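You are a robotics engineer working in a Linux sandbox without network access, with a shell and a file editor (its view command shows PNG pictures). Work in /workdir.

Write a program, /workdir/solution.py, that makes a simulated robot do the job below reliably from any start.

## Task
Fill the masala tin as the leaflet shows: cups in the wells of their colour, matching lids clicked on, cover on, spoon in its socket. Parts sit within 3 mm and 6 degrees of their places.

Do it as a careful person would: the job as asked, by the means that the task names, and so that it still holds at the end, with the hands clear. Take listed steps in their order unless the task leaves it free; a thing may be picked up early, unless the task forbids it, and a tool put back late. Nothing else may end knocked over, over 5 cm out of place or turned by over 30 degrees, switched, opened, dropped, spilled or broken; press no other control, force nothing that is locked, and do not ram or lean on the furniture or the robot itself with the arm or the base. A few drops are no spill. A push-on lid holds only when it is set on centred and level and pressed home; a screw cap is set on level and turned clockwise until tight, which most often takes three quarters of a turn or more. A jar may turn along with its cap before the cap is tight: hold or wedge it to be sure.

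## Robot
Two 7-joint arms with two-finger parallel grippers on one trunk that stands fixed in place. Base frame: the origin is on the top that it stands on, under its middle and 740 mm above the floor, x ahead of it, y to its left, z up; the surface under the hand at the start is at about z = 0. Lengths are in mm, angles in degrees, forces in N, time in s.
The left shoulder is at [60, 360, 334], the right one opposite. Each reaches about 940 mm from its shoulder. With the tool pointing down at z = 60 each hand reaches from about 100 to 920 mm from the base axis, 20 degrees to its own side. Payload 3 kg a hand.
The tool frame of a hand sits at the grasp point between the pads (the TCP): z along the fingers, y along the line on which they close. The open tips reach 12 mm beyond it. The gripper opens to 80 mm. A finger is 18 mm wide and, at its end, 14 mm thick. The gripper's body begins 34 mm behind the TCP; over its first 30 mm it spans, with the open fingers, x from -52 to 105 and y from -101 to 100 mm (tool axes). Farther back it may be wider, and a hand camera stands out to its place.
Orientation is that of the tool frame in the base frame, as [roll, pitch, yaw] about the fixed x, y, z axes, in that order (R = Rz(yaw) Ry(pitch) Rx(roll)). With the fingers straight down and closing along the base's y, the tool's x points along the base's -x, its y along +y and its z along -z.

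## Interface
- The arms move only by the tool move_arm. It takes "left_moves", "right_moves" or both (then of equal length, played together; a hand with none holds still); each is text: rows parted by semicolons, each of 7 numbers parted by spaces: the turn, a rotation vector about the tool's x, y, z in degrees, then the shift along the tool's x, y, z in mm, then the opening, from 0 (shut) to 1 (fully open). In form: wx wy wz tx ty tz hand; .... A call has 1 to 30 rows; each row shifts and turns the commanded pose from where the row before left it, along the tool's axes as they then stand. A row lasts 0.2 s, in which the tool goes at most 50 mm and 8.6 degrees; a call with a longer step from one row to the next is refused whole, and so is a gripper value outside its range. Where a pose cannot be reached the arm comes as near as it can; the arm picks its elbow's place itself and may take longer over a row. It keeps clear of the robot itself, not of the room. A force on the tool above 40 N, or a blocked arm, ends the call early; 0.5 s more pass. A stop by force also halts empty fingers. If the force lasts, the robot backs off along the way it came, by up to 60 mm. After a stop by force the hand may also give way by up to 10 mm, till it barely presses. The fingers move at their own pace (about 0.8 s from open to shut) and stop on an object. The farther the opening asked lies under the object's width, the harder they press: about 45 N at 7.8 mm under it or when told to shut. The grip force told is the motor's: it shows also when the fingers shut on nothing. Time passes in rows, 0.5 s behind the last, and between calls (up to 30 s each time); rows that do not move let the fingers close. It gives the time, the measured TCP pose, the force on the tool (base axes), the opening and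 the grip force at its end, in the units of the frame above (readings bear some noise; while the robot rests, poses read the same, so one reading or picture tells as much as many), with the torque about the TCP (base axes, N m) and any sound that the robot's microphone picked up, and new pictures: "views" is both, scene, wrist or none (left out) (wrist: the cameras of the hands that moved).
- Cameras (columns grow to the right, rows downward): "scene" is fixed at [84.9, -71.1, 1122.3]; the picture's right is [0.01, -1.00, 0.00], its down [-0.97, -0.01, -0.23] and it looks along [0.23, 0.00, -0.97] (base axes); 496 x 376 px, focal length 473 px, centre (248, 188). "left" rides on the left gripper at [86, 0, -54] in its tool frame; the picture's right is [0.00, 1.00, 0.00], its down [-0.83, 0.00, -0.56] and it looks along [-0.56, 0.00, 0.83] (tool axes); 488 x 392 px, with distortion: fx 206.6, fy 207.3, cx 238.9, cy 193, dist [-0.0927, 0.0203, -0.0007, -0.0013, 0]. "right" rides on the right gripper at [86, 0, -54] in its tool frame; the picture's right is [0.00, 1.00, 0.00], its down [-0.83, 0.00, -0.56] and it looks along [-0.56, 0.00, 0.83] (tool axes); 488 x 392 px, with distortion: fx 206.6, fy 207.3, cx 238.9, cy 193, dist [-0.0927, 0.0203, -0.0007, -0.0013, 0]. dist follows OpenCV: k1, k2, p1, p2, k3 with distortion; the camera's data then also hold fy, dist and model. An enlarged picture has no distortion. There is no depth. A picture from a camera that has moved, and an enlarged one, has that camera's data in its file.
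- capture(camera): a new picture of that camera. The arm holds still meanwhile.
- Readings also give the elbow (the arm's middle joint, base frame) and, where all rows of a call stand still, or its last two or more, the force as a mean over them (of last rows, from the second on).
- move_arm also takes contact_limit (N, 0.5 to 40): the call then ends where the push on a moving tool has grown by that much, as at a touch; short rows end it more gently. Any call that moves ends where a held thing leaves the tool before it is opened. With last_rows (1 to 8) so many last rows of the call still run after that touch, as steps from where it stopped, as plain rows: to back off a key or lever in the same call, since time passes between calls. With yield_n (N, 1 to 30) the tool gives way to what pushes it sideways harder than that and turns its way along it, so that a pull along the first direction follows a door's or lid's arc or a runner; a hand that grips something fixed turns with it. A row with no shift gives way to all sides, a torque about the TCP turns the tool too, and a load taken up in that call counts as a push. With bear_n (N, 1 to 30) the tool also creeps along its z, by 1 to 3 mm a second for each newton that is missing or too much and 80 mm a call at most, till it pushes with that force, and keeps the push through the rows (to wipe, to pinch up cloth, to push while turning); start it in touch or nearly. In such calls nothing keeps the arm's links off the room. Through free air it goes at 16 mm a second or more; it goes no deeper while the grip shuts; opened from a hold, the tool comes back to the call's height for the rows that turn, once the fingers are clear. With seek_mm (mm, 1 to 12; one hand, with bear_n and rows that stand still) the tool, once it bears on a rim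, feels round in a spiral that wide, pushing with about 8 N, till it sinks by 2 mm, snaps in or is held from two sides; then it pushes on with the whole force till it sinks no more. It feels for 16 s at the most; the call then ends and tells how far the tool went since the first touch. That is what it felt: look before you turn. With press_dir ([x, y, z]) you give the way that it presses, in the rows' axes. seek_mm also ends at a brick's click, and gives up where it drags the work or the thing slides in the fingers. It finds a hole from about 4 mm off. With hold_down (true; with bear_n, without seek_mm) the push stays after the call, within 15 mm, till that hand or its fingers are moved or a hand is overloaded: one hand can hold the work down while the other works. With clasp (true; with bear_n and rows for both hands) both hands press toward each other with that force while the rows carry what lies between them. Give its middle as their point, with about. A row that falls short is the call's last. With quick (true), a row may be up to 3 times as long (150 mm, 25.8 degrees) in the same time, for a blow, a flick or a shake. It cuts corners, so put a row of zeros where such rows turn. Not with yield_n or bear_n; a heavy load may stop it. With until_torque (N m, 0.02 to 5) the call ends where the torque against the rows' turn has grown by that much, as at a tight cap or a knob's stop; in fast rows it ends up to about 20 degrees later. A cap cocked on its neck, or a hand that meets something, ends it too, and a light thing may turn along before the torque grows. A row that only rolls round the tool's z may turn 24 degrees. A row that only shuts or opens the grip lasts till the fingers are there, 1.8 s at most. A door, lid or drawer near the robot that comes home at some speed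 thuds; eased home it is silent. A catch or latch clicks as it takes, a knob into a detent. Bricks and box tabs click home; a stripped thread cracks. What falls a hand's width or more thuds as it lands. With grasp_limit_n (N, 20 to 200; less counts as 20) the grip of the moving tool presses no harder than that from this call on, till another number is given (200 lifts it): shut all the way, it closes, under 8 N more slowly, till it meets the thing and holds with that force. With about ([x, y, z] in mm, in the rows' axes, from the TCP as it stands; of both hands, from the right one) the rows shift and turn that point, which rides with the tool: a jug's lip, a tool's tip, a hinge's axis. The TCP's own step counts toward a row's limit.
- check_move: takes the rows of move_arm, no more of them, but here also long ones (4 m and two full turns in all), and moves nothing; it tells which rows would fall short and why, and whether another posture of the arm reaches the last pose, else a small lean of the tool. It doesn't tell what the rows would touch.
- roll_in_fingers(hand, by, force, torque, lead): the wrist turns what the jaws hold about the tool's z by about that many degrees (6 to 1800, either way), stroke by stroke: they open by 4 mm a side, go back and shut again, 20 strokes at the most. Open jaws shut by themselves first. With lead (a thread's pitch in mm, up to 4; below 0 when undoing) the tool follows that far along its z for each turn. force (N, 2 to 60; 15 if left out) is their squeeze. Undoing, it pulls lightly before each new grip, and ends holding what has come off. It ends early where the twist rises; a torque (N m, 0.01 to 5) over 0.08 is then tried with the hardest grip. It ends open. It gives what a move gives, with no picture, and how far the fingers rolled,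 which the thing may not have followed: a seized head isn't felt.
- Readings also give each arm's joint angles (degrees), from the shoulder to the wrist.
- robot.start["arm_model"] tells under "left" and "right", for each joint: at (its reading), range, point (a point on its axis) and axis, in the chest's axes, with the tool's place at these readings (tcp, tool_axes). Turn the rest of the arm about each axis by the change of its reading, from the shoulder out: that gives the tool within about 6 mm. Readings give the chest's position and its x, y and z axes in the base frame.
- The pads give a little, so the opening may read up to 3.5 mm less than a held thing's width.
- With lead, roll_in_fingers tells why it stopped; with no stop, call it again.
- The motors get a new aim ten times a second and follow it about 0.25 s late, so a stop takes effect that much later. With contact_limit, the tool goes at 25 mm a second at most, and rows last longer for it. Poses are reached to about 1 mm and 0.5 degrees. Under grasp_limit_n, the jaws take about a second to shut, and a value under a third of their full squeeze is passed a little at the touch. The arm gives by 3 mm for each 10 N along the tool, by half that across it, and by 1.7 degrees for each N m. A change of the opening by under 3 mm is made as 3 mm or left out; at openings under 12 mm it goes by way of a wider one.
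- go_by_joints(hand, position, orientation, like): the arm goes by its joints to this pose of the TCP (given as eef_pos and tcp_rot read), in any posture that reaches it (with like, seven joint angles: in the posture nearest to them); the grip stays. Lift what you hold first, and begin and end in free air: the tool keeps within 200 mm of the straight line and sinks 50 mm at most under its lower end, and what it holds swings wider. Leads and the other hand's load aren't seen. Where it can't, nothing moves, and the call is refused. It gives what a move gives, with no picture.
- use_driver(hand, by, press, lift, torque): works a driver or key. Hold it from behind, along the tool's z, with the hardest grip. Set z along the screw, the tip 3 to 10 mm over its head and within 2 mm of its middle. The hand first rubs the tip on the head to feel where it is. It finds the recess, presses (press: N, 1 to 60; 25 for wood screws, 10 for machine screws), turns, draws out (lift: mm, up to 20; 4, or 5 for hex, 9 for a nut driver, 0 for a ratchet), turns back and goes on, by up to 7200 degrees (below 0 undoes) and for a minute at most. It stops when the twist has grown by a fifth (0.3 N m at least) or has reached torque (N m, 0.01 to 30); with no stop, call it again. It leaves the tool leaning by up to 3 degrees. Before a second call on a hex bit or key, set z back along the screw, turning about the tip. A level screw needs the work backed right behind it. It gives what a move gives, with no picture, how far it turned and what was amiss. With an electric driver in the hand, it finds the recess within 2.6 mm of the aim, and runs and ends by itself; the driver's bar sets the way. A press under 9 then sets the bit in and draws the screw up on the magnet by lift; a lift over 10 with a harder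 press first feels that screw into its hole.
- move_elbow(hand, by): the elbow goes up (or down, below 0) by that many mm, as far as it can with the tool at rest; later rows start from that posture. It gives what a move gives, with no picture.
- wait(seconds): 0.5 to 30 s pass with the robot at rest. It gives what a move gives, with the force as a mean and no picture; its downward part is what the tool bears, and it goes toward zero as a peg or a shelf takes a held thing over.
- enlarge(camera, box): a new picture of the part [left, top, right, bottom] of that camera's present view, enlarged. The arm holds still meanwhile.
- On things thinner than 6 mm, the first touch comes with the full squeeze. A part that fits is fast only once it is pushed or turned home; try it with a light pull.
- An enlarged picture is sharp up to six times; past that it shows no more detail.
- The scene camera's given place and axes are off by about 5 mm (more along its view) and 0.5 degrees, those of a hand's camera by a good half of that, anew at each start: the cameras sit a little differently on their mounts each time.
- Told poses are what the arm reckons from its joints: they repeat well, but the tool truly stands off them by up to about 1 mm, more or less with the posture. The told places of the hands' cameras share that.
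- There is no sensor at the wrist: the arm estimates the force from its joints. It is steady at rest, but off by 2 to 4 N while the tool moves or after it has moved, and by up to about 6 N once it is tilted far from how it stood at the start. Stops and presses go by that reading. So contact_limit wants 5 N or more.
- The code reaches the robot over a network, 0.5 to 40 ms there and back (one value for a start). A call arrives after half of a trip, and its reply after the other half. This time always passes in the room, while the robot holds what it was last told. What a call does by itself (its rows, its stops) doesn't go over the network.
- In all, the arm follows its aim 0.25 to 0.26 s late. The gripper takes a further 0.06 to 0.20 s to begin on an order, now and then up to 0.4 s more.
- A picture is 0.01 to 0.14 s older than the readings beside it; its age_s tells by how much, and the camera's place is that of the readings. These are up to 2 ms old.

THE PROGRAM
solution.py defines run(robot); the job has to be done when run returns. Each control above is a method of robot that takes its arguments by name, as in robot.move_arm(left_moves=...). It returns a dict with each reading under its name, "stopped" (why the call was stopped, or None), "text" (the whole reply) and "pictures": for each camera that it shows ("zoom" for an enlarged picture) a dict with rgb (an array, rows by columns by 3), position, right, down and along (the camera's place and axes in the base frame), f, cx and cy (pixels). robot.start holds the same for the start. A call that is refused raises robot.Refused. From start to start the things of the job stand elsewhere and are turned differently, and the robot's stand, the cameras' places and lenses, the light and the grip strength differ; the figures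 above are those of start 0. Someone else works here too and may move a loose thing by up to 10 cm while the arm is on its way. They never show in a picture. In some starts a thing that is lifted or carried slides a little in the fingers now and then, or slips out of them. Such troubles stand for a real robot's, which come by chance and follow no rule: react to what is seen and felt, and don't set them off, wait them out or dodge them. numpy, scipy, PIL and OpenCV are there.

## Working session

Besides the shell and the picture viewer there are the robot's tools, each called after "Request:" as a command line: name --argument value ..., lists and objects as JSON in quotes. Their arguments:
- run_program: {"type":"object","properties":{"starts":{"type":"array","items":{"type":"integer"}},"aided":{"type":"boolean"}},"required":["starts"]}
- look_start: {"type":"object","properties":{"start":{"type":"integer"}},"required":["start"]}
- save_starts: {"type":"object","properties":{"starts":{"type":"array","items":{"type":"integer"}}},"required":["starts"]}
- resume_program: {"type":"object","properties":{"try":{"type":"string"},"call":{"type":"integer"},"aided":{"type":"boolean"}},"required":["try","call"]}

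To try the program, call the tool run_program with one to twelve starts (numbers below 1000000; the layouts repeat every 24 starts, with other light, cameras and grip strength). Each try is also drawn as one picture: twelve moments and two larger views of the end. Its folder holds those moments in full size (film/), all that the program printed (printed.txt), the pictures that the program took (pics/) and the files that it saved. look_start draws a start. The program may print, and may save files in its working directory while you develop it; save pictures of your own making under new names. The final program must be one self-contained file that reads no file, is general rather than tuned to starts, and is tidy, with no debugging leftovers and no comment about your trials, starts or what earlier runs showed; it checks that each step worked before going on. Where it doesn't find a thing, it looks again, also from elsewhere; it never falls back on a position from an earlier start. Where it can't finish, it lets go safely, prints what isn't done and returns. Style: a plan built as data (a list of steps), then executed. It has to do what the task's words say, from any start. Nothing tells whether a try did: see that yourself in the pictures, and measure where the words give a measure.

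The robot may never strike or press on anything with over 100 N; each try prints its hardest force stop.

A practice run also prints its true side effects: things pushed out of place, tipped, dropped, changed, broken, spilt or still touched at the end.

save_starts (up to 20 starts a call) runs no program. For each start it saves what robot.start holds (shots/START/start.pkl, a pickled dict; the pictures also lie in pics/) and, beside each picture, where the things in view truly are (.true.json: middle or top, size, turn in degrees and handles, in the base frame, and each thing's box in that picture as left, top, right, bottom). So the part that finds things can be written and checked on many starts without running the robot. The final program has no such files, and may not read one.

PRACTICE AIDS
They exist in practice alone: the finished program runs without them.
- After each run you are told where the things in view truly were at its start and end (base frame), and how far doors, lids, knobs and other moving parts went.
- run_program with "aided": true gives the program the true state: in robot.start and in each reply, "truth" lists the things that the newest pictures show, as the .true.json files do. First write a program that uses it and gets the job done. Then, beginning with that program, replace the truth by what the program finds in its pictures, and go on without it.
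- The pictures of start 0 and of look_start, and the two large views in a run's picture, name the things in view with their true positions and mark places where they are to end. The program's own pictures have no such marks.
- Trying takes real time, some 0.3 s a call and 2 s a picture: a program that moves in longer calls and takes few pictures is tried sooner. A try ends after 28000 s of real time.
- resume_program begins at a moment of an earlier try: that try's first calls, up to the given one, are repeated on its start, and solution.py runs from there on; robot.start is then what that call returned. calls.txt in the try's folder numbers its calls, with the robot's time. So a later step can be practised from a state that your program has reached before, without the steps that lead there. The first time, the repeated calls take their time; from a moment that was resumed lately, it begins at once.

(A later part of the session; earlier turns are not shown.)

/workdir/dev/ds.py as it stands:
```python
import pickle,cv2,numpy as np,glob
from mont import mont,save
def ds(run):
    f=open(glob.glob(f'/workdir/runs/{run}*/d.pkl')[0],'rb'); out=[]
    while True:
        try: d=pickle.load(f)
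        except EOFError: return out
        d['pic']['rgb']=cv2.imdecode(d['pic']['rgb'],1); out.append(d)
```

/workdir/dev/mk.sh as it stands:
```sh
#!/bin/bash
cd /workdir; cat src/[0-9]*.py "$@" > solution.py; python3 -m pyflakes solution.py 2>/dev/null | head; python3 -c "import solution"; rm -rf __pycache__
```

Request:
run_program --starts '[192,193,194,195,196,197,198,199,200,201,202,203]' --aided false

```text
start 192: the program ran to its end; ended at 728 s after 527 calls; force stops 0; side effects: none; picture: runs/038_start192/film.png
truly, at the start (base frame, mm): masala tin base middle [347.0, -115.0, 18.0], turned -89.0 degrees; masala cup middle [124.0, -11.0, 21.0], turned -156.0 degrees; turmeric cup middle [408.0, 79.0, 21.0], turned -172.0 degrees; chilli cup middle [540.0, 103.0, 21.0], turned 28.0 degrees; fennel cup middle [258.0, 175.0, 21.0], turned 157.0 degrees; mustard cup middle [437.0, 284.0, 21.0], turned 46.0 degrees; cumin cup middle [298.0, 72.0, 21.0], turned 27.0 degrees; coriander cup middle [538.0, 218.0, 21.0], turned 107.0 degrees; masala tin cover middle [427.0, -440.0, 43.0], turned 14.0 degrees; spice spoon middle [512.0, -132.0, 6.0], turned -171.0 degrees; masala lid middle [174.0, -455.0, 12.0], turned -9.0 degrees; turmeric lid middle [193.0, 72.0, 12.0], turned 36.0 degrees; chilli lid middle [388.0, 195.0, 12.0], turned -50.0 degrees; fennel lid middle [102.0, -239.0, 12.0], turned -69.0 degrees; mustard lid middle [41.0, 118.0, 12.0], turned 159.0 degrees; cumin lid middle [125.0, -144.0, 12.0], turned -35.0 degrees
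truly, at the end (base frame, mm): masala tin base middle [347.0, -115.0, 18.0], turned -89.0 degrees; masala cup middle [347.0, -102.0, 25.0], turned -150.0 degrees; turmeric cup middle [414.0, -100.0, 25.0], turned 114.0 degrees; chilli cup middle [383.0, -160.0, 25.0], turned 58.0 degrees; fennel cup middle [314.0, -161.0, 25.0], turned 128.0 degrees; mustard cup middle [278.0, -101.0, 25.0], turned 105.0 degrees; cumin cup middle [311.0, -42.0, 25.0], turned 72.0 degrees; coriander cup middle [380.0, -41.0, 25.0], turned 63.0 degrees; masala tin cover middle [347.0, -100.0, 59.0], turned 15.0 degrees; spice spoon middle [349.0, -232.0, 57.0], turned -90.0 degrees; masala lid middle [347.0, -102.0, 52.0], turned -22.0 degrees; turmeric lid middle [414.0, -100.0, 52.0], turned 37.0 degrees; chilli lid middle [383.0, -160.0, 52.0], turned -49.0 degrees; fennel lid middle [314.0, -161.0, 52.0], turned -68.0 degrees; mustard lid middle [278.0, -101.0, 52.0], turned 145.0 degrees; cumin lid middle [311.0, -42.0, 52.0], turned -35.0 degrees
cover onto the tin: the cover slipped
The masala tin is filled and closed.

start 193: the program ran to its end; ended at 1073 s after 764 calls; force stops 2, the hardest at 49 N; side effects: none; picture: runs/038_start193/film.png
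truly, at the start (base frame, mm): masala tin base middle [304.0, 63.0, 18.0], turned -90.0 degrees; masala cup middle [48.0, 190.0, 21.0], turned 140.0 degrees; turmeric cup middle [241.0, 424.0, 21.0], turned 65.0 degrees; chilli cup middle [233.0, 539.0, 21.0], turned -100.0 degrees; fennel cup middle [262.0, 249.0, 21.0], turned -133.0 degrees; mustard cup middle [509.0, 172.0, 21.0], turned 92.0 degrees; cumin cup middle [500.0, 258.0, 21.0], turned -143.0 degrees; coriander cup middle [409.0, 357.0, 21.0], turned -103.0 degrees; masala tin cover middle [404.0, -199.0, 43.0], turned -92.0 degrees; spice spoon middle [491.0, 57.0, 6.0], turned -161.0 degrees; masala lid middle [99.0, -145.0, 12.0], turned -23.0 degrees; turmeric lid middle [313.0, 334.0, 12.0], turned -114.0 degrees; chilli lid middle [104.0, 37.0, 12.0], turned -43.0 degrees; mustard lid middle [342.0, 530.0, 12.0], turned -58.0 degrees; cumin lid middle [237.0, -292.0, 12.0], turned 38.0 degrees; leaflet middle [664.0, 62.0, 133.0], turned -91.0 degrees
truly, at the end (base frame, mm): masala tin base middle [304.0, 63.0, 18.0], turned -90.0 degrees; masala cup middle [303.0, 78.0, 25.0], turned -129.0 degrees; turmeric cup middle [373.0, 77.0, 25.0], turned 5.0 degrees; chilli cup middle [338.0, 18.0, 25.0], turned -115.0 degrees; fennel cup middle [270.0, 18.0, 25.0], turned 167.0 degrees; mustard cup middle [236.0, 77.0, 25.0], turned 136.0 degrees; cumin cup middle [269.0, 138.0, 25.0], turned -127.0 degrees; coriander cup middle [338.0, 137.0, 25.0], turned -163.0 degrees; masala tin cover middle [305.0, 78.0, 59.0], turned -92.0 degrees; spice spoon middle [304.0, -54.0, 57.0], turned -91.0 degrees; masala lid middle [303.0, 78.0, 52.0], turned -24.0 degrees; turmeric lid middle [373.0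, 77.0, 52.0], turned -114.0 degrees; chilli lid middle [338.0, 18.0, 52.0], turned -42.0 degrees; fennel lid middle [270.0, 18.0, 52.0], turned -35.0 degrees; mustard lid middle [236.0, 77.0, 52.0], turned -58.0 degrees; cumin lid middle [269.0, 138.0, 52.0], turned 54.0 degrees
cumin lid onto its cup: no room to take the cumin lid that way
spoon into its socket: the spoon wouldn't go home
The masala tin is filled and closed.

start 194: the program ran to its end; ended at 765 s after 563 calls; force stops 0; side effects: none; picture: runs/038_start194/film.png
truly, at the start (base frame, mm): masala tin base middle [306.0, -226.0, 18.0], turned -83.0 degrees; masala cup middle [405.0, 168.0, 21.0], turned -110.0 degrees; turmeric cup middle [365.0, 5.0, 21.0], turned 81.0 degrees; chilli cup middle [364.0, 253.0, 21.0], turned -16.0 degrees; fennel cup middle [510.0, -64.0, 21.0], turned -177.0 degrees; mustard cup middle [125.0, 12.0, 21.0], turned 179.0 degrees; cumin cup middle [454.0, 27.0, 21.0], turned -38.0 degrees; coriander cup middle [540.0, 87.0, 21.0], turned -60.0 degrees; masala tin cover middle [427.0, -556.0, 43.0], turned 177.0 degrees; spice spoon middle [512.0, -195.0, 6.0], turned -153.0 degrees; masala lid middle [493.0, -330.0, 12.0], turned 115.0 degrees; turmeric lid middle [189.0, 168.0, 12.0], turned -117.0 degrees; chilli lid middle [225.0, -29.0, 12.0], turned 51.0 degrees; mustard lid middle [224.0, 282.0, 12.0], turned -139.0 degrees; cumin lid middle [232.0, -555.0, 12.0], turned 8.0 degrees; coriander lid middle [211.0, 78.0, 12.0], turned -124.0 degrees
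truly, at the end (base frame, mm): masala tin base middle [306.0, -226.0, 18.0], turned -83.0 degrees; masala cup middle [305.0, -213.0, 25.0], turned -103.0 degrees; turmeric cup middle [373.0, -203.0, 25.0], turned 13.0 degrees; chilli cup middle [346.0, -266.0, 25.0], turned -9.0 degrees; fennel cup middle [278.0, -274.0, 25.0], turned 174.0 degrees; mustard cup middle [237.0, -220.0, 25.0], turned 141.0 degrees; cumin cup middle [264.0, -157.0, 25.0], turned 12.0 degrees; coriander cup middle [332.0, -149.0, 25.0], turned -83.0 degrees; masala tin cover middle [305.0, -212.0, 59.0], turned -146.0 degrees; spice spoon middle [320.0, -343.0, 57.0], turned -83.0 degrees; masala lid middle [305.0, -213.0, 52.0], turned 121.0 degrees; turmeric lid middle [373.0, -203.0, 52.0], turned -121.0 degrees; chilli lid middle [346.0, -266.0, 52.0], turned 57.0 degrees; fennel lid middle [278.0, -274.0, 52.0], turned -50.0 degrees; mustard lid middle [237.0, -220.0, 52.0], turned -118.0 degrees; cumin lid middle [264.0, -157.0, 52.0], turned 43.0 degrees
turmeric lid onto its cup: the turmeric lid isn't where it was
The masala tin is filled and closed.

start 195: the program ran to its end; ended at 799 s after 590 calls; force stops 0; side effects: none; picture: runs/038_start195/film.png
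truly, at the start (base frame, mm): masala tin base middle [350.0, 95.0, 18.0], turned -90.0 degrees; masala cup middle [623.0, 402.0, 21.0], turned -160.0 degrees; turmeric cup middle [436.0, 506.0, 21.0], turned -39.0 degrees; chilli cup middle [293.0, 424.0, 21.0], turned -97.0 degrees; fennel cup middle [298.0, 350.0, 21.0], turned -95.0 degrees; mustard cup middle [198.0, 453.0, 21.0], turned 89.0 degrees; cumin cup middle [509.0, 301.0, 21.0], turned 45.0 degrees; coriander cup middle [539.0, 406.0, 21.0], turned -65.0 degrees; masala tin cover middle [475.0, -179.0, 43.0], turned 5.0 degrees; spice spoon middle [510.0, 118.0, 6.0], turned -156.0 degrees; masala lid middle [119.0, 106.0, 12.0], turned 167.0 degrees; turmeric lid middle [398.0, 334.0, 12.0], turned -29.0 degrees; chilli lid middle [169.0, 255.0, 12.0], turned -132.0 degrees; fennel lid middle [197.0, -236.0, 12.0], turned 151.0 degrees; mustard lid middle [351.0, 496.0, 12.0], turned 83.0 degrees; cumin lid middle [221.0, -134.0, 12.0], turned 65.0 degrees
truly, at the end (base frame, mm): masala tin base middle [350.0, 96.0, 18.0], turned -90.0 degrees; masala cup middle [350.0, 110.0, 25.0], turned -160.0 degrees; turmeric cup middle [420.0, 109.0, 25.0], turned 5.0 degrees; chilli cup middle [384.0, 49.0, 25.0], turned -172.0 degrees; fennel cup middle [316.0, 50.0, 25.0], turned -80.0 degrees; mustard cup middle [282.0, 110.0, 25.0], turned 146.0 degrees; cumin cup middle [316.0, 171.0, 25.0], turned 44.0 degrees; coriander cup middle [384.0, 170.0, 25.0], turned -125.0 degrees; masala tin cover middle [350.0, 110.0, 59.0], turned 5.0 degrees; spice spoon middle [350.0, -21.0, 57.0], turned -90.0 degrees; masala lid middle [350.0, 110.0, 52.0], turned 166.0 degrees; turmeric lid middle [420.0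, 109.0, 52.0], turned -29.0 degrees; chilli lid middle [384.0, 49.0, 52.0], turned -99.0 degrees; fennel lid middle [316.0, 50.0, 52.0], turned 151.0 degrees; mustard lid middle [282.0, 110.0, 52.0], turned 68.0 degrees; cumin lid middle [316.0, 171.0, 52.0], turned 66.0 degrees
mustard cup into its well: the mustard cup isn't where it was
The masala tin is filled and closed.

start 196: the program ran to its end; ended at 777 s after 525 calls; force stops 0; side effects: none; picture: runs/038_start196/film.png
truly, at the start (base frame, mm): masala tin base middle [350.0, -205.0, 18.0], turned -90.0 degrees; masala cup middle [437.0, 122.0, 21.0], turned 1.0 degrees; turmeric cup middle [498.0, 42.0, 21.0], turned 102.0 degrees; chilli cup middle [605.0, 216.0, 21.0], turned -16.0 degrees; fennel cup middle [127.0, -2.0, 21.0], turned 116.0 degrees; mustard cup middle [259.0, 7.0, 21.0], turned -3.0 degrees; cumin cup middle [400.0, 25.0, 21.0], turned 146.0 degrees; coriander cup middle [225.0, 149.0, 21.0], turned 11.0 degrees; masala tin cover middle [443.0, -527.0, 43.0], turned 89.0 degrees; spice spoon middle [517.0, -196.0, 6.0], turned -166.0 degrees; masala lid middle [202.0, -443.0, 12.0], turned -77.0 degrees; turmeric lid middle [485.0, 227.0, 12.0], turned 40.0 degrees; fennel lid middle [201.0, -595.0, 12.0], turned -35.0 degrees; mustard lid middle [525.0, -63.0, 12.0], turned -160.0 degrees; cumin lid middle [127.0, -228.0, 12.0], turned -38.0 degrees; coriander lid middle [154.0, -87.0, 12.0], turned 49.0 degrees
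truly, at the end (base frame, mm): masala tin base middle [350.0, -205.0, 18.0], turned -90.0 degrees; masala cup middle [350.0, -189.0, 25.0], turned 0.0 degrees; turmeric cup middle [420.0, -190.0, 25.0], turned -158.0 degrees; chilli cup middle [385.0, -249.0, 25.0], turned -5.0 degrees; fennel cup middle [316.0, -251.0, 25.0], turned 131.0 degrees; mustard cup middle [281.0, -189.0, 25.0], turned -78.0 degrees; cumin cup middle [317.0, -131.0, 25.0], turned -170.0 degrees; coriander cup middle [385.0, -129.0, 25.0], turned -35.0 degrees; masala tin cover middle [351.0, -190.0, 59.0], turned 89.0 degrees; spice spoon middle [350.0, -322.0, 57.0], turned -91.0 degrees; masala lid middle [350.0, -189.0, 52.0], turned -93.0 degrees; turmeric lid middle [420.0, -190.0, 52.0], turned 42.0 degrees; chilli lid middle [385.0, -249.0, 52.0], turned 86.0 degrees; fennel lid middle [316.0, -251.0, 52.0], turned -64.0 degrees; mustard lid middle [281.0, -189.0, 52.0], turned -160.0 degrees; cumin lid middle [317.0, -131.0, 52.0], turned -22.0 degrees
chilli cup into its well: the chilli cup slipped
The masala tin is filled and closed.

start 197: the program ran to its end; ended at 1020 s after 676 calls; force stops 1, the hardest at 63 N; side effects: none; picture: runs/038_start197/film.png
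truly, at the start (base frame, mm): masala tin base middle [344.0, 97.0, 18.0], turned -90.0 degrees; masala cup middle [554.0, 447.0, 21.0], turned -94.0 degrees; turmeric cup middle [118.0, 121.0, 21.0], turned 73.0 degrees; chilli cup middle [287.0, 281.0, 21.0], turned -175.0 degrees; fennel cup middle [458.0, 480.0, 21.0], turned 112.0 degrees; mustard cup middle [463.0, 560.0, 21.0], turned 17.0 degrees; cumin cup middle [509.0, 344.0, 21.0], turned 95.0 degrees; coriander cup middle [176.0, 425.0, 21.0], turned -49.0 degrees; masala tin cover middle [429.0, -240.0, 43.0], turned -161.0 degrees; spice spoon middle [506.0, 68.0, 6.0], turned -172.0 degrees; masala lid middle [115.0, -187.0, 12.0], turned 59.0 degrees; turmeric lid middle [315.0, 434.0, 12.0], turned 158.0 degrees; chilli lid middle [72.0, 206.0, 12.0], turned -140.0 degrees; fennel lid middle [195.0, -352.0, 12.0], turned -139.0 degrees; mustard lid middle [290.0, 541.0, 12.0], turned -163.0 degrees; cumin lid middle [92.0, 11.0, 12.0], turned -23.0 degrees
truly, at the end (base frame, mm): masala tin base middle [344.0, 98.0, 18.0], turned -90.0 degrees; masala cup middle [345.0, 111.0, 25.0], turned -93.0 degrees; turmeric cup middle [413.0, 112.0, 25.0], turned 147.0 degrees; chilli cup middle [378.0, 52.0, 25.0], turned -176.0 degrees; fennel cup middle [308.0, 53.0, 25.0], turned 36.0 degrees; mustard cup middle [276.0, 112.0, 25.0], turned 62.0 degrees; cumin cup middle [309.0, 172.0, 25.0], turned 115.0 degrees; coriander cup middle [379.0, 171.0, 25.0], turned -124.0 degrees; masala tin cover middle [344.0, 113.0, 59.0], turned -162.0 degrees; spice spoon middle [344.0, -20.0, 57.0], turned -89.0 degrees; masala lid middle [345.0, 111.0, 52.0], turned 74.0 degrees; turmeric lid middle [413.0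, 112.0, 52.0], turned 173.0 degrees; chilli lid middle [378.0, 52.0, 52.0], turned -95.0 degrees; fennel lid middle [308.0, 53.0, 52.0], turned -124.0 degrees; mustard lid middle [276.0, 112.0, 52.0], turned -143.0 degrees; cumin lid middle [309.0, 172.0, 52.0], turned -52.0 degrees
turmeric cup into its well: the turmeric cup slipped
cumin cup into its well: the cumin cup slipped
mustard lid onto its cup: the mustard lid slipped
The masala tin is filled and closed.

start 198: the program ran to its end; ended at 721 s after 520 calls; force stops 0; side effects: none; picture: runs/038_start198/film.png
truly, at the start (base frame, mm): masala tin base middle [363.0, -78.0, 18.0], turned -87.0 degrees; masala cup middle [160.0, 102.0, 21.0], turned 137.0 degrees; turmeric cup middle [413.0, 309.0, 21.0], turned 88.0 degrees; chilli cup middle [481.0, 156.0, 21.0], turned 11.0 degrees; fennel cup middle [173.0, -63.0, 21.0], turned 33.0 degrees; mustard cup middle [600.0, 175.0, 21.0], turned -115.0 degrees; cumin cup middle [396.0, 125.0, 21.0], turned -8.0 degrees; coriander cup middle [374.0, 234.0, 21.0], turned -85.0 degrees; masala tin cover middle [443.0, -353.0, 43.0], turned -96.0 degrees; spice spoon middle [540.0, -138.0, 6.0], turned 180.0 degrees; masala lid middle [200.0, -284.0, 12.0], turned -37.0 degrees; turmeric lid middle [344.0, 387.0, 12.0], turned 9.0 degrees; chilli lid middle [168.0, 244.0, 12.0], turned -89.0 degrees; fennel lid middle [205.0, -407.0, 12.0], turned -51.0 degrees; mustard lid middle [541.0, 52.0, 12.0], turned 91.0 degrees; cumin lid middle [148.0, -151.0, 12.0], turned 91.0 degrees
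truly, at the end (base frame, mm): masala tin base middle [364.0, -78.0, 18.0], turned -87.0 degrees; masala cup middle [363.0, -63.0, 25.0], turned 140.0 degrees; turmeric cup middle [431.0, -59.0, 25.0], turned 166.0 degrees; chilli cup middle [400.0, -121.0, 25.0], turned 14.0 degrees; fennel cup middle [331.0, -126.0, 25.0], turned 36.0 degrees; mustard cup middle [295.0, -68.0, 25.0], turned -53.0 degrees; cumin cup middle [326.0, -5.0, 25.0], turned 24.0 degrees; coriander cup middle [394.0, -2.0, 25.0], turned -111.0 degrees; masala tin cover middle [362.0, -63.0, 59.0], turned -93.0 degrees; spice spoon middle [370.0, -196.0, 57.0], turned -86.0 degrees; masala lid middle [363.0, -63.0, 52.0], turned -34.0 degrees; turmeric lid middle [431.0, -59.0, 52.0], turned 11.0 degrees; chilli lid middle [400.0, -121.0, 52.0], turned -100.0 degrees; fennel lid middle [331.0, -126.0, 52.0], turned -63.0 degrees; mustard lid middle [295.0, -68.0, 52.0], turned 95.0 degrees; cumin lid middle [326.0, -5.0, 52.0], turned 93.0 degrees
The masala tin is filled and closed.

start 199: the program ran to its end; ended at 723 s after 528 calls; force stops 0; side effects: none; picture: runs/038_start199/film.png
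truly, at the start (base frame, mm): masala tin base middle [250.0, -93.0, 18.0], turned -176.0 degrees; masala cup middle [377.0, 81.0, 21.0], turned -110.0 degrees; turmeric cup middle [516.0, 133.0, 21.0], turned -78.0 degrees; chilli cup middle [123.0, 210.0, 21.0], turned 134.0 degrees; fennel cup middle [228.0, 314.0, 21.0], turned -160.0 degrees; mustard cup middle [455.0, 271.0, 21.0], turned -145.0 degrees; cumin cup middle [547.0, 32.0, 21.0], turned -18.0 degrees; coriander cup middle [363.0, 360.0, 21.0], turned -97.0 degrees; masala tin cover middle [442.0, -370.0, 43.0], turned -167.0 degrees; spice spoon middle [530.0, -85.0, 6.0], turned -159.0 degrees; masala lid middle [257.0, -289.0, 12.0], turned -106.0 degrees; turmeric lid middle [420.0, 172.0, 12.0], turned 46.0 degrees; chilli lid middle [189.0, 116.0, 12.0], turned -60.0 degrees; fennel lid middle [205.0, -501.0, 12.0], turned 61.0 degrees; mustard lid middle [436.0, -44.0, 12.0], turned -112.0 degrees; cumin lid middle [450.0, -166.0, 12.0], turned 30.0 degrees
truly, at the end (base frame, mm): masala tin base middle [250.0, -93.0, 18.0], turned -176.0 degrees; masala cup middle [265.0, -93.0, 25.0], turned -107.0 degrees; turmeric cup middle [269.0, -160.0, 25.0], turned -74.0 degrees; chilli cup middle [208.0, -131.0, 25.0], turned 98.0 degrees; fennel cup middle [202.0, -62.0, 25.0], turned -97.0 degrees; mustard cup middle [259.0, -23.0, 25.0], turned -171.0 degrees; cumin cup middle [322.0, -55.0, 25.0], turned -28.0 degrees; coriander cup middle [325.0, -123.0, 25.0], turned -33.0 degrees; masala tin cover middle [264.0, -93.0, 59.0], turned -163.0 degrees; spice spoon middle [133.0, -101.0, 57.0], turned -177.0 degrees; masala lid middle [265.0, -93.0, 52.0], turned -102.0 degrees; turmeric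 lid middle [269.0, -160.0, 52.0], turned 49.0 degrees; chilli lid middle [208.0, -131.0, 52.0], turned -41.0 degrees; fennel lid middle [202.0, -62.0, 52.0], turned 34.0 degrees; mustard lid middle [259.0, -23.0, 52.0], turned -110.0 degrees; cumin lid middle [322.0, -55.0, 52.0], turned 34.0 degrees
chilli cup into its well: not where it was: chilli cup
The masala tin is filled and closed.

start 200: the program ran to its end; ended at 650 s after 479 calls; force stops 0; side effects: none; picture: runs/038_start200/film.png
truly, at the start (base frame, mm): masala tin base middle [350.0, -204.0, 18.0], turned -90.0 degrees; masala cup middle [364.0, 117.0, 21.0], turned 0.0 degrees; turmeric cup middle [105.0, 115.0, 21.0], turned -7.0 degrees; chilli cup middle [542.0, 140.0, 21.0], turned 61.0 degrees; fennel cup middle [565.0, -74.0, 21.0], turned 135.0 degrees; mustard cup middle [403.0, 285.0, 21.0], turned 32.0 degrees; cumin cup middle [267.0, -5.0, 21.0], turned 130.0 degrees; coriander cup middle [445.0, 162.0, 21.0], turned -176.0 degrees; masala tin cover middle [462.0, -564.0, 43.0], turned 69.0 degrees; spice spoon middle [549.0, -248.0, 6.0], turned 175.0 degrees; masala lid middle [123.0, -187.0, 12.0], turned -120.0 degrees; turmeric lid middle [198.0, 197.0, 12.0], turned 106.0 degrees; chilli lid middle [117.0, -89.0, 12.0], turned 19.0 degrees; fennel lid middle [257.0, -410.0, 12.0], turned 9.0 degrees; mustard lid middle [409.0, -9.0, 12.0], turned -157.0 degrees; cumin lid middle [235.0, -552.0, 12.0], turned 104.0 degrees
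truly, at the end (base frame, mm): masala tin base middle [350.0, -205.0, 18.0], turned -90.0 degrees; masala cup middle [349.0, -191.0, 25.0], turned 2.0 degrees; turmeric cup middle [418.0, -190.0, 25.0], turned 52.0 degrees; chilli cup middle [385.0, -250.0, 25.0], turned 91.0 degrees; fennel cup middle [316.0, -250.0, 25.0], turned 135.0 degrees; mustard cup middle [282.0, -191.0, 25.0], turned 93.0 degrees; cumin cup middle [316.0, -131.0, 25.0], turned 160.0 degrees; coriander cup middle [385.0, -130.0, 25.0], turned 154.0 degrees; masala tin cover middle [351.0, -190.0, 59.0], turned 69.0 degrees; spice spoon middle [350.0, -322.0, 57.0], turned -90.0 degrees; masala lid middle [349.0, -191.0, 52.0], turned -107.0 degrees; turmeric lid middle [418.0, -190.0, 52.0], turned 106.0 degrees; chilli lid middle [385.0, -250.0, 52.0], turned 19.0 degrees; fennel lid middle [316.0, -250.0, 52.0], turned 25.0 degrees; mustard lid middle [282.0, -191.0, 52.0], turned -157.0 degrees; cumin lid middle [316.0, -131.0, 52.0], turned 179.0 degrees
The masala tin is filled and closed.

start 201: the program ran to its end; ended at 1071 s after 620 calls; force stops 1, the hardest at 57 N; side effects: none; picture: runs/038_start201/film.png
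truly, at the start (base frame, mm): masala tin base middle [355.0, -235.0, 18.0], turned -90.0 degrees; masala cup middle [518.0, 1.0, 21.0], turned -86.0 degrees; turmeric cup middle [165.0, -161.0, 21.0], turned -84.0 degrees; chilli cup middle [439.0, 146.0, 21.0], turned 135.0 degrees; fennel cup middle [409.0, -28.0, 21.0], turned -62.0 degrees; mustard cup middle [105.0, 216.0, 21.0], turned -101.0 degrees; cumin cup middle [603.0, 149.0, 21.0], turned 177.0 degrees; coriander cup middle [299.0, 246.0, 21.0], turned -87.0 degrees; masala tin cover middle [478.0, -559.0, 43.0], turned 169.0 degrees; spice spoon middle [510.0, -247.0, 6.0], turned -163.0 degrees; masala lid middle [242.0, -529.0, 12.0], turned 97.0 degrees; turmeric lid middle [482.0, 235.0, 12.0], turned -117.0 degrees; chilli lid middle [260.0, 119.0, 12.0], turned 136.0 degrees; fennel lid middle [229.0, -421.0, 12.0], turned -73.0 degrees; mustard lid middle [286.0, -16.0, 12.0], turned -31.0 degrees; cumin lid middle [87.0, -171.0, 12.0], turned -113.0 degrees
truly, at the end (base frame, mm): masala tin base middle [355.0, -235.0, 18.0], turned -90.0 degrees; masala cup middle [355.0, -221.0, 25.0], turned -85.0 degrees; turmeric cup middle [424.0, -221.0, 25.0], turned -129.0 degrees; chilli cup middle [391.0, -280.0, 25.0], turned 164.0 degrees; fennel cup middle [321.0, -281.0, 25.0], turned -78.0 degrees; mustard cup middle [287.0, -221.0, 25.0], turned -25.0 degrees; cumin cup middle [320.0, -161.0, 25.0], turned -167.0 degrees; coriander cup middle [389.0, -161.0, 25.0], turned -147.0 degrees; masala tin cover middle [478.0, -559.0, 43.0], turned 169.0 degrees; spice spoon middle [338.0, 96.0, 6.0], turned 153.0 degrees; masala lid middle [355.0, -221.0, 52.0], turned -173.0 degrees;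 turmeric lid middle [424.0, -221.0, 52.0], turned -118.0 degrees; chilli lid middle [391.0, -280.0, 52.0], turned 137.0 degrees; fennel lid middle [321.0, -281.0, 52.0], turned -104.0 degrees; mustard lid middle [286.0, -16.0, 12.0], turned -31.0 degrees; cumin lid middle [174.0, -33.0, 13.0], turned 76.0 degrees
cumin lid onto its cup: the cumin lid slipped
cumin lid onto its cup: the cumin lid wasn't between the fingers
cumin lid onto its cup: the cumin lid wasn't between the fingers
cumin lid onto its cup: the cumin lid wasn't between the fingers
cumin lid onto its cup: the cumin lid wasn't between the fingers
cumin lid onto its cup: the cumin lid wasn't between the fingers
cumin lid onto its cup: the cumin lid wasn't between the fingers
cumin lid onto its cup: not where it was: cumin lid
cumin lid onto its cup: the hand met something over the cumin lid
cumin lid onto its cup: the cumin lid wasn't between the fingers
Not done: cumin lid onto its cup; mustard lid onto its cup; cover onto the tin; spoon into its socket; spoon facing as shown; hands clear

start 202: the program ran to its end; ended at 777 s after 551 calls; force stops 1, the hardest at 54 N; side effects: none; picture: runs/038_start202/film.png
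truly, at the start (base frame, mm): masala tin base middle [367.0, -202.0, 18.0], turned -91.0 degrees; masala cup middle [459.0, 0.0, 21.0], turned 149.0 degrees; turmeric cup middle [174.0, -149.0, 21.0], turned -90.0 degrees; chilli cup middle [301.0, -12.0, 21.0], turned 154.0 degrees; fennel cup middle [135.0, 81.0, 21.0], turned 10.0 degrees; mustard cup middle [450.0, 109.0, 21.0], turned -158.0 degrees; cumin cup middle [338.0, 78.0, 21.0], turned -62.0 degrees; coriander cup middle [249.0, 130.0, 21.0], turned 19.0 degrees; masala tin cover middle [465.0, -556.0, 43.0], turned -94.0 degrees; spice spoon middle [526.0, -131.0, 6.0], turned -145.0 degrees; masala lid middle [152.0, -534.0, 12.0], turned 94.0 degrees; turmeric lid middle [437.0, 230.0, 12.0], turned -114.0 degrees; chilli lid middle [122.0, -248.0, 12.0], turned 173.0 degrees; mustard lid middle [225.0, 218.0, 12.0], turned 159.0 degrees; cumin lid middle [417.0, -387.0, 12.0], turned 4.0 degrees; coriander lid middle [81.0, -112.0, 12.0], turned -103.0 degrees
truly, at the end (base frame, mm): masala tin base middle [367.0, -202.0, 18.0], turned -91.0 degrees; masala cup middle [366.0, -188.0, 25.0], turned 149.0 degrees; turmeric cup middle [436.0, -189.0, 25.0], turned -136.0 degrees; chilli cup middle [402.0, -249.0, 25.0], turned -177.0 degrees; fennel cup middle [332.0, -247.0, 25.0], turned 24.0 degrees; mustard cup middle [299.0, -187.0, 25.0], turned -84.0 degrees; cumin cup middle [335.0, -128.0, 25.0], turned -18.0 degrees; coriander cup middle [404.0, -128.0, 25.0], turned -27.0 degrees; masala tin cover middle [368.0, -187.0, 59.0], turned -95.0 degrees; spice spoon middle [365.0, -319.0, 57.0], turned -91.0 degrees; masala lid middle [366.0, -188.0, 52.0], turned 78.0 degrees; turmeric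 lid middle [436.0, -189.0, 52.0], turned -115.0 degrees; chilli lid middle [402.0, -249.0, 52.0], turned 157.0 degrees; fennel lid middle [332.0, -247.0, 52.0], turned -8.0 degrees; mustard lid middle [299.0, -187.0, 52.0], turned 157.0 degrees; cumin lid middle [335.0, -128.0, 52.0], turned 2.0 degrees
The masala tin is filled and closed.

start 203: the program ran to its end; ended at 742 s after 499 calls; force stops 0; side effects: none; picture: runs/038_start203/film.png
truly, at the start (base frame, mm): masala tin base middle [350.0, 95.0, 18.0], turned -90.0 degrees; masala cup middle [278.0, 292.0, 21.0], turned 15.0 degrees; turmeric cup middle [177.0, -3.0, 21.0], turned 161.0 degrees; fennel cup middle [359.0, 365.0, 21.0], turned 57.0 degrees; mustard cup middle [501.0, 361.0, 21.0], turned 157.0 degrees; cumin cup middle [443.0, 449.0, 21.0], turned 60.0 degrees; coriander cup middle [394.0, 270.0, 21.0], turned -168.0 degrees; masala tin cover middle [492.0, -282.0, 43.0], turned 76.0 degrees; spice spoon middle [506.0, 133.0, 6.0], turned -164.0 degrees; masala lid middle [555.0, -1.0, 12.0], turned 134.0 degrees; turmeric lid middle [541.0, 471.0, 12.0], turned -113.0 degrees; chilli lid middle [419.0, 576.0, 12.0], turned -79.0 degrees; fennel lid middle [270.0, -177.0, 12.0], turned -172.0 degrees; mustard lid middle [568.0, 276.0, 12.0], turned -72.0 degrees; cumin lid middle [142.0, -101.0, 12.0], turned 67.0 degrees; coriander lid middle [243.0, 458.0, 12.0], turned 155.0 degrees
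truly, at the end (base frame, mm): masala tin base middle [348.0, 99.0, 18.0], turned -90.0 degrees; masala cup middle [347.0, 114.0, 25.0], turned 39.0 degrees; turmeric cup middle [417.0, 112.0, 25.0], turned -120.0 degrees; chilli cup middle [383.0, 53.0, 25.0], turned -72.0 degrees; fennel cup middle [313.0, 54.0, 25.0], turned 12.0 degrees; mustard cup middle [279.0, 115.0, 25.0], turned -158.0 degrees; cumin cup middle [313.0, 173.0, 25.0], turned 76.0 degrees; coriander cup middle [382.0, 172.0, 25.0], turned 147.0 degrees; masala tin cover middle [349.0, 114.0, 59.0], turned 75.0 degrees; spice spoon middle [347.0, -18.0, 57.0], turned -91.0 degrees; masala lid middle [347.0, 114.0, 52.0], turned 137.0 degrees; turmeric lid middle [417.0, 112.0, 52.0], turned -112.0 degrees; chilli lid middle [383.0, 53.0, 52.0], turned -79.0 degrees; fennel lid middle [313.0, 54.0, 52.0], turned -173.0 degrees; mustard lid middle [279.0, 115.0, 52.0], turned -72.0 degrees; cumin lid middle [313.0, 173.0, 52.0], turned -102.0 degrees
The masala tin is filled and closed.
```

View /workdir/runs/038_start201/film.png

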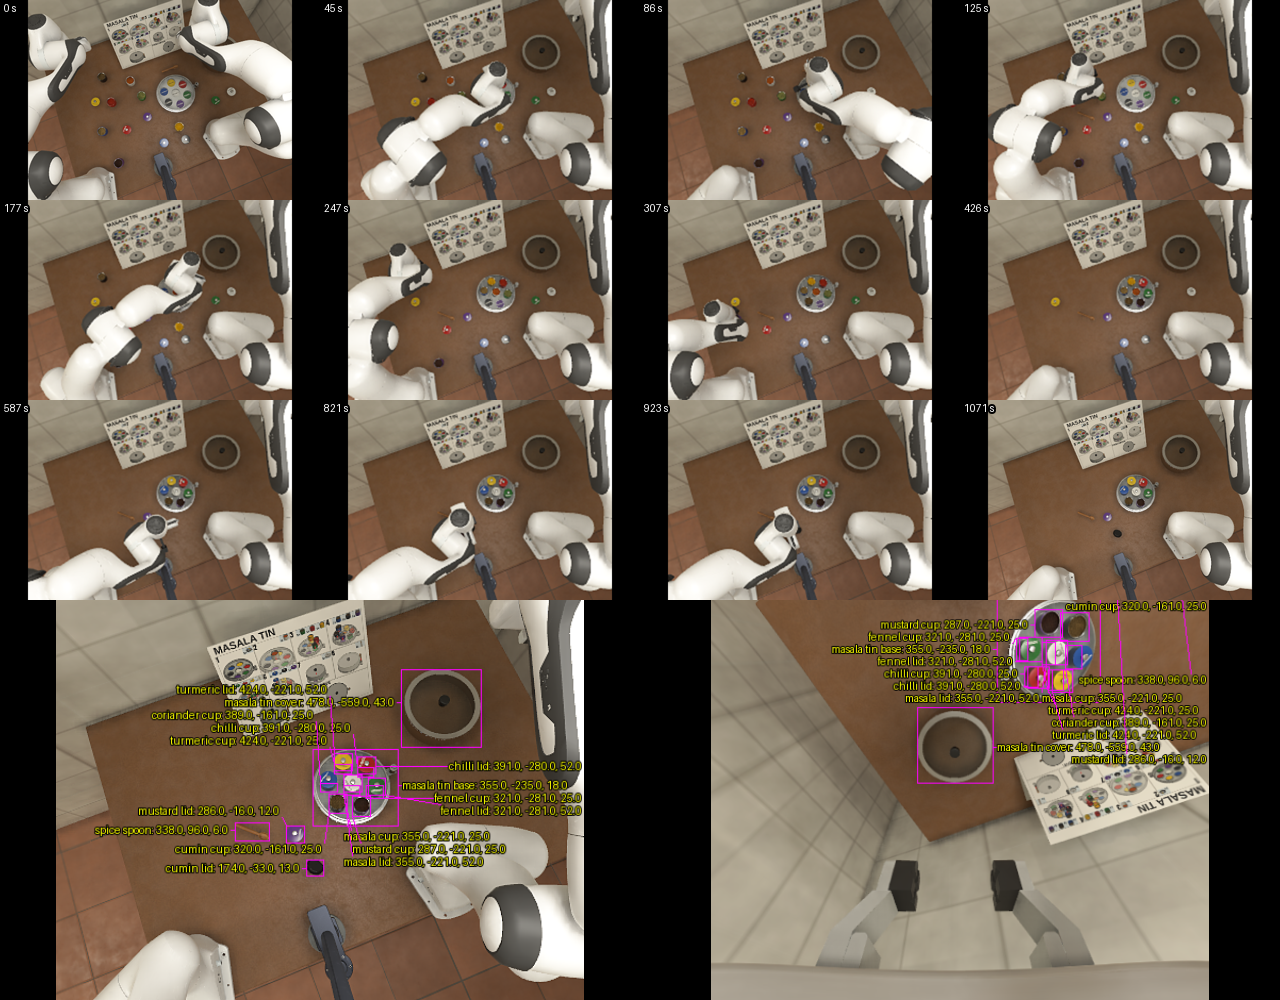

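```bash
cd /workdir; ls runs/038_start201/pics | wc -l; ls runs/038_start201/pics | tail -30 | tr '\n' ' '; wc -l runs/038_start201/calls.txt; sed -n '380,440p' runs/038_start201/calls.txt | cut -c1-170
```

```text
340
628_zoom.json 628_zoom.png 631_left.json 631_left.png 633_left.json 633_left.png 635_left.json 635_left.png 637_left.json 637_left.png 640_left.json 640_left.png 641_zoom.json 641_zoom.png 645_left.json 645_left.png 650_left.json 650_left.png 653_left.json 653_left.png 655_left.json 655_left.png 657_left.json 657_left.png 662_right.json 662_right.png 663_zoom.json 663_zoom.png 667_right.json 667_right.png 617 runs/038_start201/calls.txt
380 539.5 s move_arm
381 541.2 s move_arm
382 541.9 s move_arm
383 543.6 s move_arm
384 546.2 s move_arm
385 547.5 s move_arm
386 549.4 s move_arm
387 550.5 s move_arm
388 550.5 s capture
389 557.0 s move_arm
390 559.6 s go_by_joints
391 561.7 s go_by_joints
392 563.9 s go_by_joints
393 567.1 s move_arm
394 567.1 s capture
395 567.2 s enlarge
396 567.4 s check_move
397 568.2 s move_arm
398 570.8 s move_arm
399 570.8 s capture
400 572.6 s move_arm
401 573.7 s move_arm
402 575.0 s move_arm
403 576.5 s move_arm
404 578.5 s move_arm
405 580.0 s move_arm
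406 581.5 s move_arm
407 587.1 s go_by_joints
408 587.2 s capture
409 594.3 s go_by_joints
410 594.3 s capture
411 597.1 s go_by_joints
412 597.1 s capture
413 600.1 s go_by_joints
414 600.1 s capture
415 615.7 s move_arm
416 618.3 s go_by_joints
417 620.0 s go_by_joints
418 622.4 s go_by_joints
419 624.1 s go_by_joints
420 624.1 s capture
421 627.1 s go_by_joints
422 627.1 s capture
423 630.1 s go_by_joints
424 630.1 s capture
425 632.5 s go_by_joints
426 632.5 s capture
427 658.1 s go_by_joints
428 660.5 s go_by_joints
429 661.4 s move_arm
430 663.8 s go_by_joints
431 665.4 s go_by_joints
432 665.4 s capture
433 665.5 s enlarge
434 665.8 s check_move
435 666.5 s move_arm
436 669.2 s move_arm
437 669.3 s capture
438 671.1 s move_arm
439 672.2 s move_arm
440 673.4 s move_arm
```

```bash
cd /workdir; ls runs/038_start201/pics/*.png | sed 's/.*\///' | awk -F_ '$1>=420' | tr '\n' ' '; cat > dev/mont.py <<'E'
import sys,cv2,numpy as np
d=sys.argv[1]; ims=[]
for n in sys.argv[2:]:
    im=cv2.imread(f'{d}/pics/{n}.png'); im=cv2.resize(im,(400,321)); cv2.putText(im,n,(4,16),0,0.55,(0,255,255),1); ims.append(im)
while len(ims)%4: ims.append(ims[0]*0)
cv2.imwrite('v/m.png',np.vstack([np.hstack(ims[i:i+4]) for i in range(0,len(ims),4)]))
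E
```

```text
420_left.png 421_zoom.png 430_left.png 440_left.png 441_zoom.png 445_left.png 455_left.png 457_left.png 459_left.png 461_left.png 468_right.png 470_right.png 472_right.png 474_right.png 481_left.png 482_zoom.png 486_left.png 495_right.png 497_right.png 499_right.png 501_right.png 508_left.png 509_zoom.png 513_left.png 520_left.png 522_left.png 524_left.png 526_left.png 533_right.png 534_zoom.png 538_right.png 547_left.png 549_left.png 551_left.png 553_left.png 557_left.png 558_zoom.png 562_left.png 569_left.png 571_left.png 573_left.png 575_left.png 581_right.png 582_zoom.png 586_right.png 595_left.png 597_left.png 599_left.png 601_left.png 605_left.png 606_zoom.png 610_left.png 617_left.png 619_left.png 621_left.png 623_left.png 627_left.png 628_zoom.png 631_left.png 633_left.png 635_left.png 637_left.png 640_left.png 641_zoom.png 645_left.png 650_left.png 653_left.png 655_left.png 657_left.png 662_right.png 663_zoom.png 667_right.png 
```

```bash
cd /workdir; dev/py dev/mont.py runs/038_start201 455_left 457_left 459_left 461_left 468_right 470_right 472_right 474_right 481_left 482_zoom 486_left 509_zoom 513_left 534_zoom 538_right 558_zoom
```

```text
python3.13: can't open file '/workdir/dev/dev/mont.py': [Errno 2] No such file or directory
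```

View /workdir/v/m.png

```text
The path /workdir/v/m.png does not exist. Please provide a valid path.
```

```bash
cd /workdir; cat dev/py; python3 dev/mont.py runs/038_start201 455_left 457_left 459_left 461_left 468_right 470_right 472_right 474_right 481_left 482_zoom 486_left 509_zoom 513_left 534_zoom 538_right 558_zoom
```

```text
#!/bin/bash
cd /workdir/dev; PYTHONPATH=/workdir/dev:$PYTHONPATH exec python3 "$@"
```

View /workdir/v/m.png

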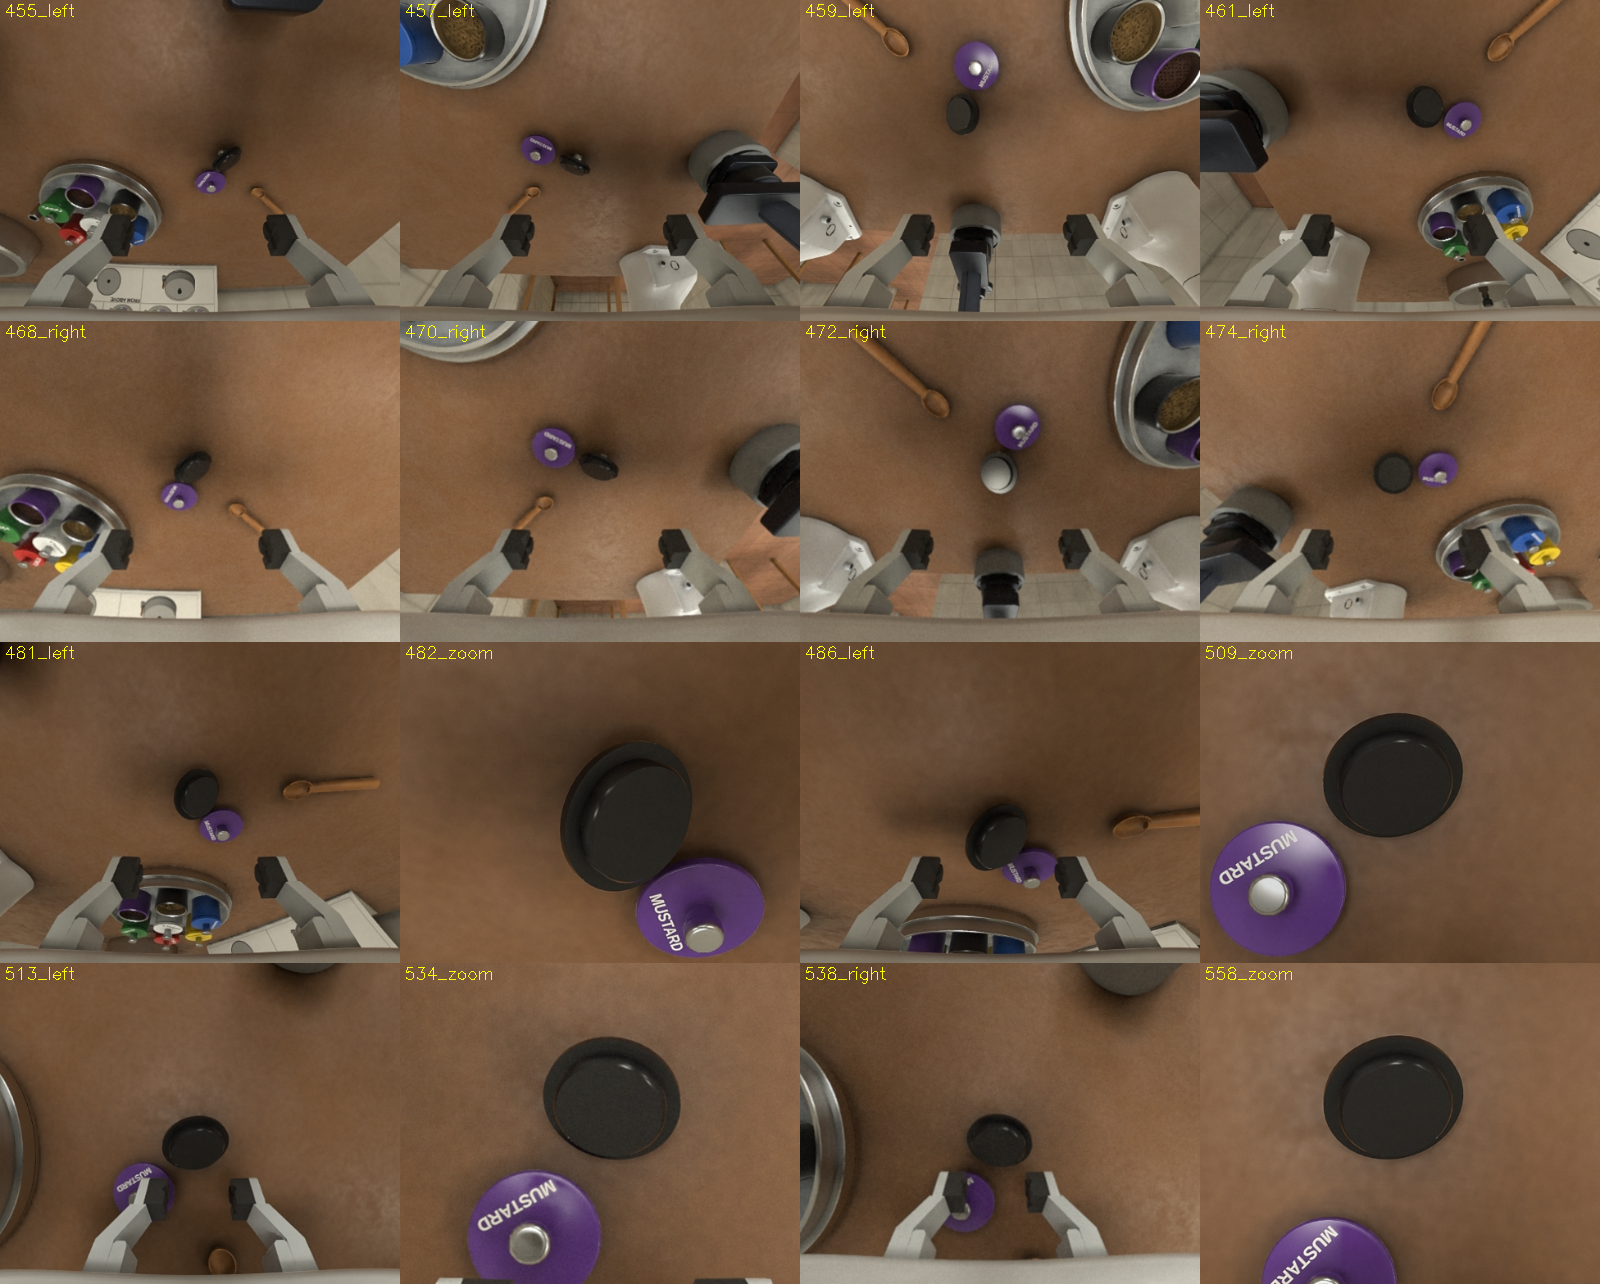

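```bash
cd /workdir; ls -t dev | head -30 | tr '\n' ' '; echo; cat dev/vb2.py; for f in $(grep -l find_fallen dev/*.py | grep -v solution_); do echo == $f $(wc -l <$f); done; dev/mk.sh dev/dbg.py
```

```text
mont.py solution_038.py k8.py k7.py e42.py k6.py k5.py k4.py e41.py e40.py k3.py k2.py k1.py solution_035.py endpics.py unused.py q10.py e.py q9.py q8.py q7.py q6.py roll.py q5.py q4.py q3.py dbg.py q2.py q1.py peck.py 
import glob,pickle,time,sys
exec(''.join(open(f).read() for f in sorted(glob.glob('/workdir/src/[0-7]*.py'))))
from ds import *
np.set_printoptions(suppress=True,linewidth=200,precision=1)
class R: pass
def arms_of(start):
    r=R(); r.start=pickle.load(open(f'/workdir/shots/{start%24}/start.pkl','rb')); return [Arm(r,x) for x in SIDES]
def view(d,arms,mounts=None):
    a=arms[SIDES.index(d['side'])]
    for x,m in zip(arms,mounts or d['mounts']): x.mount=m
    v=View(d['pic'],a,d['spheres']); v.colour=d['pic']['rgb'].astype('f4'); v.cast=d['cast']; v.tone-=d['cast']; return v
def views(D,idx,arms):
    out=[]
    for i in idx:
        v=view(D[i],arms,D[-1]['mounts'])
        if D[i]['zoom']: v.tone-=D[i-1]['cast']
        out.append(v)
    return out
def bench_of(d):
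    b=Bench()
    for n,(p,h,l) in d['things'].items():
        t=b.things[n]; t.place,t.home,t.lost=(None if p is None else p.copy()),h,l
    b.wells=d['wells']; b.leaflet=Leaflet(*d['leaflet']); return b
def tplace(d,n):
    t=d['truth'][n]; c=np.array(t['centre'][:2])
    if n=='tin': return np.r_[c-14.5*unit(t['yaw']),0,t['yaw'],0]
    return np.r_[c,t['foot_top_z'][0],0,0]
def draw(v,pts,sc=2,im=None,col=(0,255,0)):
    if im is None: im=cv2.resize(np.clip(255*(v.colour/255)**.7,0,255).astype('u1'),None,fx=sc,fy=sc,interpolation=cv2.INTER_CUBIC)
    for u in v.project(pts): cv2.circle(im,tuple(int(x*16) for x in (u+.5)*sc-.5),12,col,-1,cv2.LINE_AA,4)
    return im
== dev/dbg.py 77
== dev/f1.py 13
== dev/f3.py 14
== dev/p5.py 7
```

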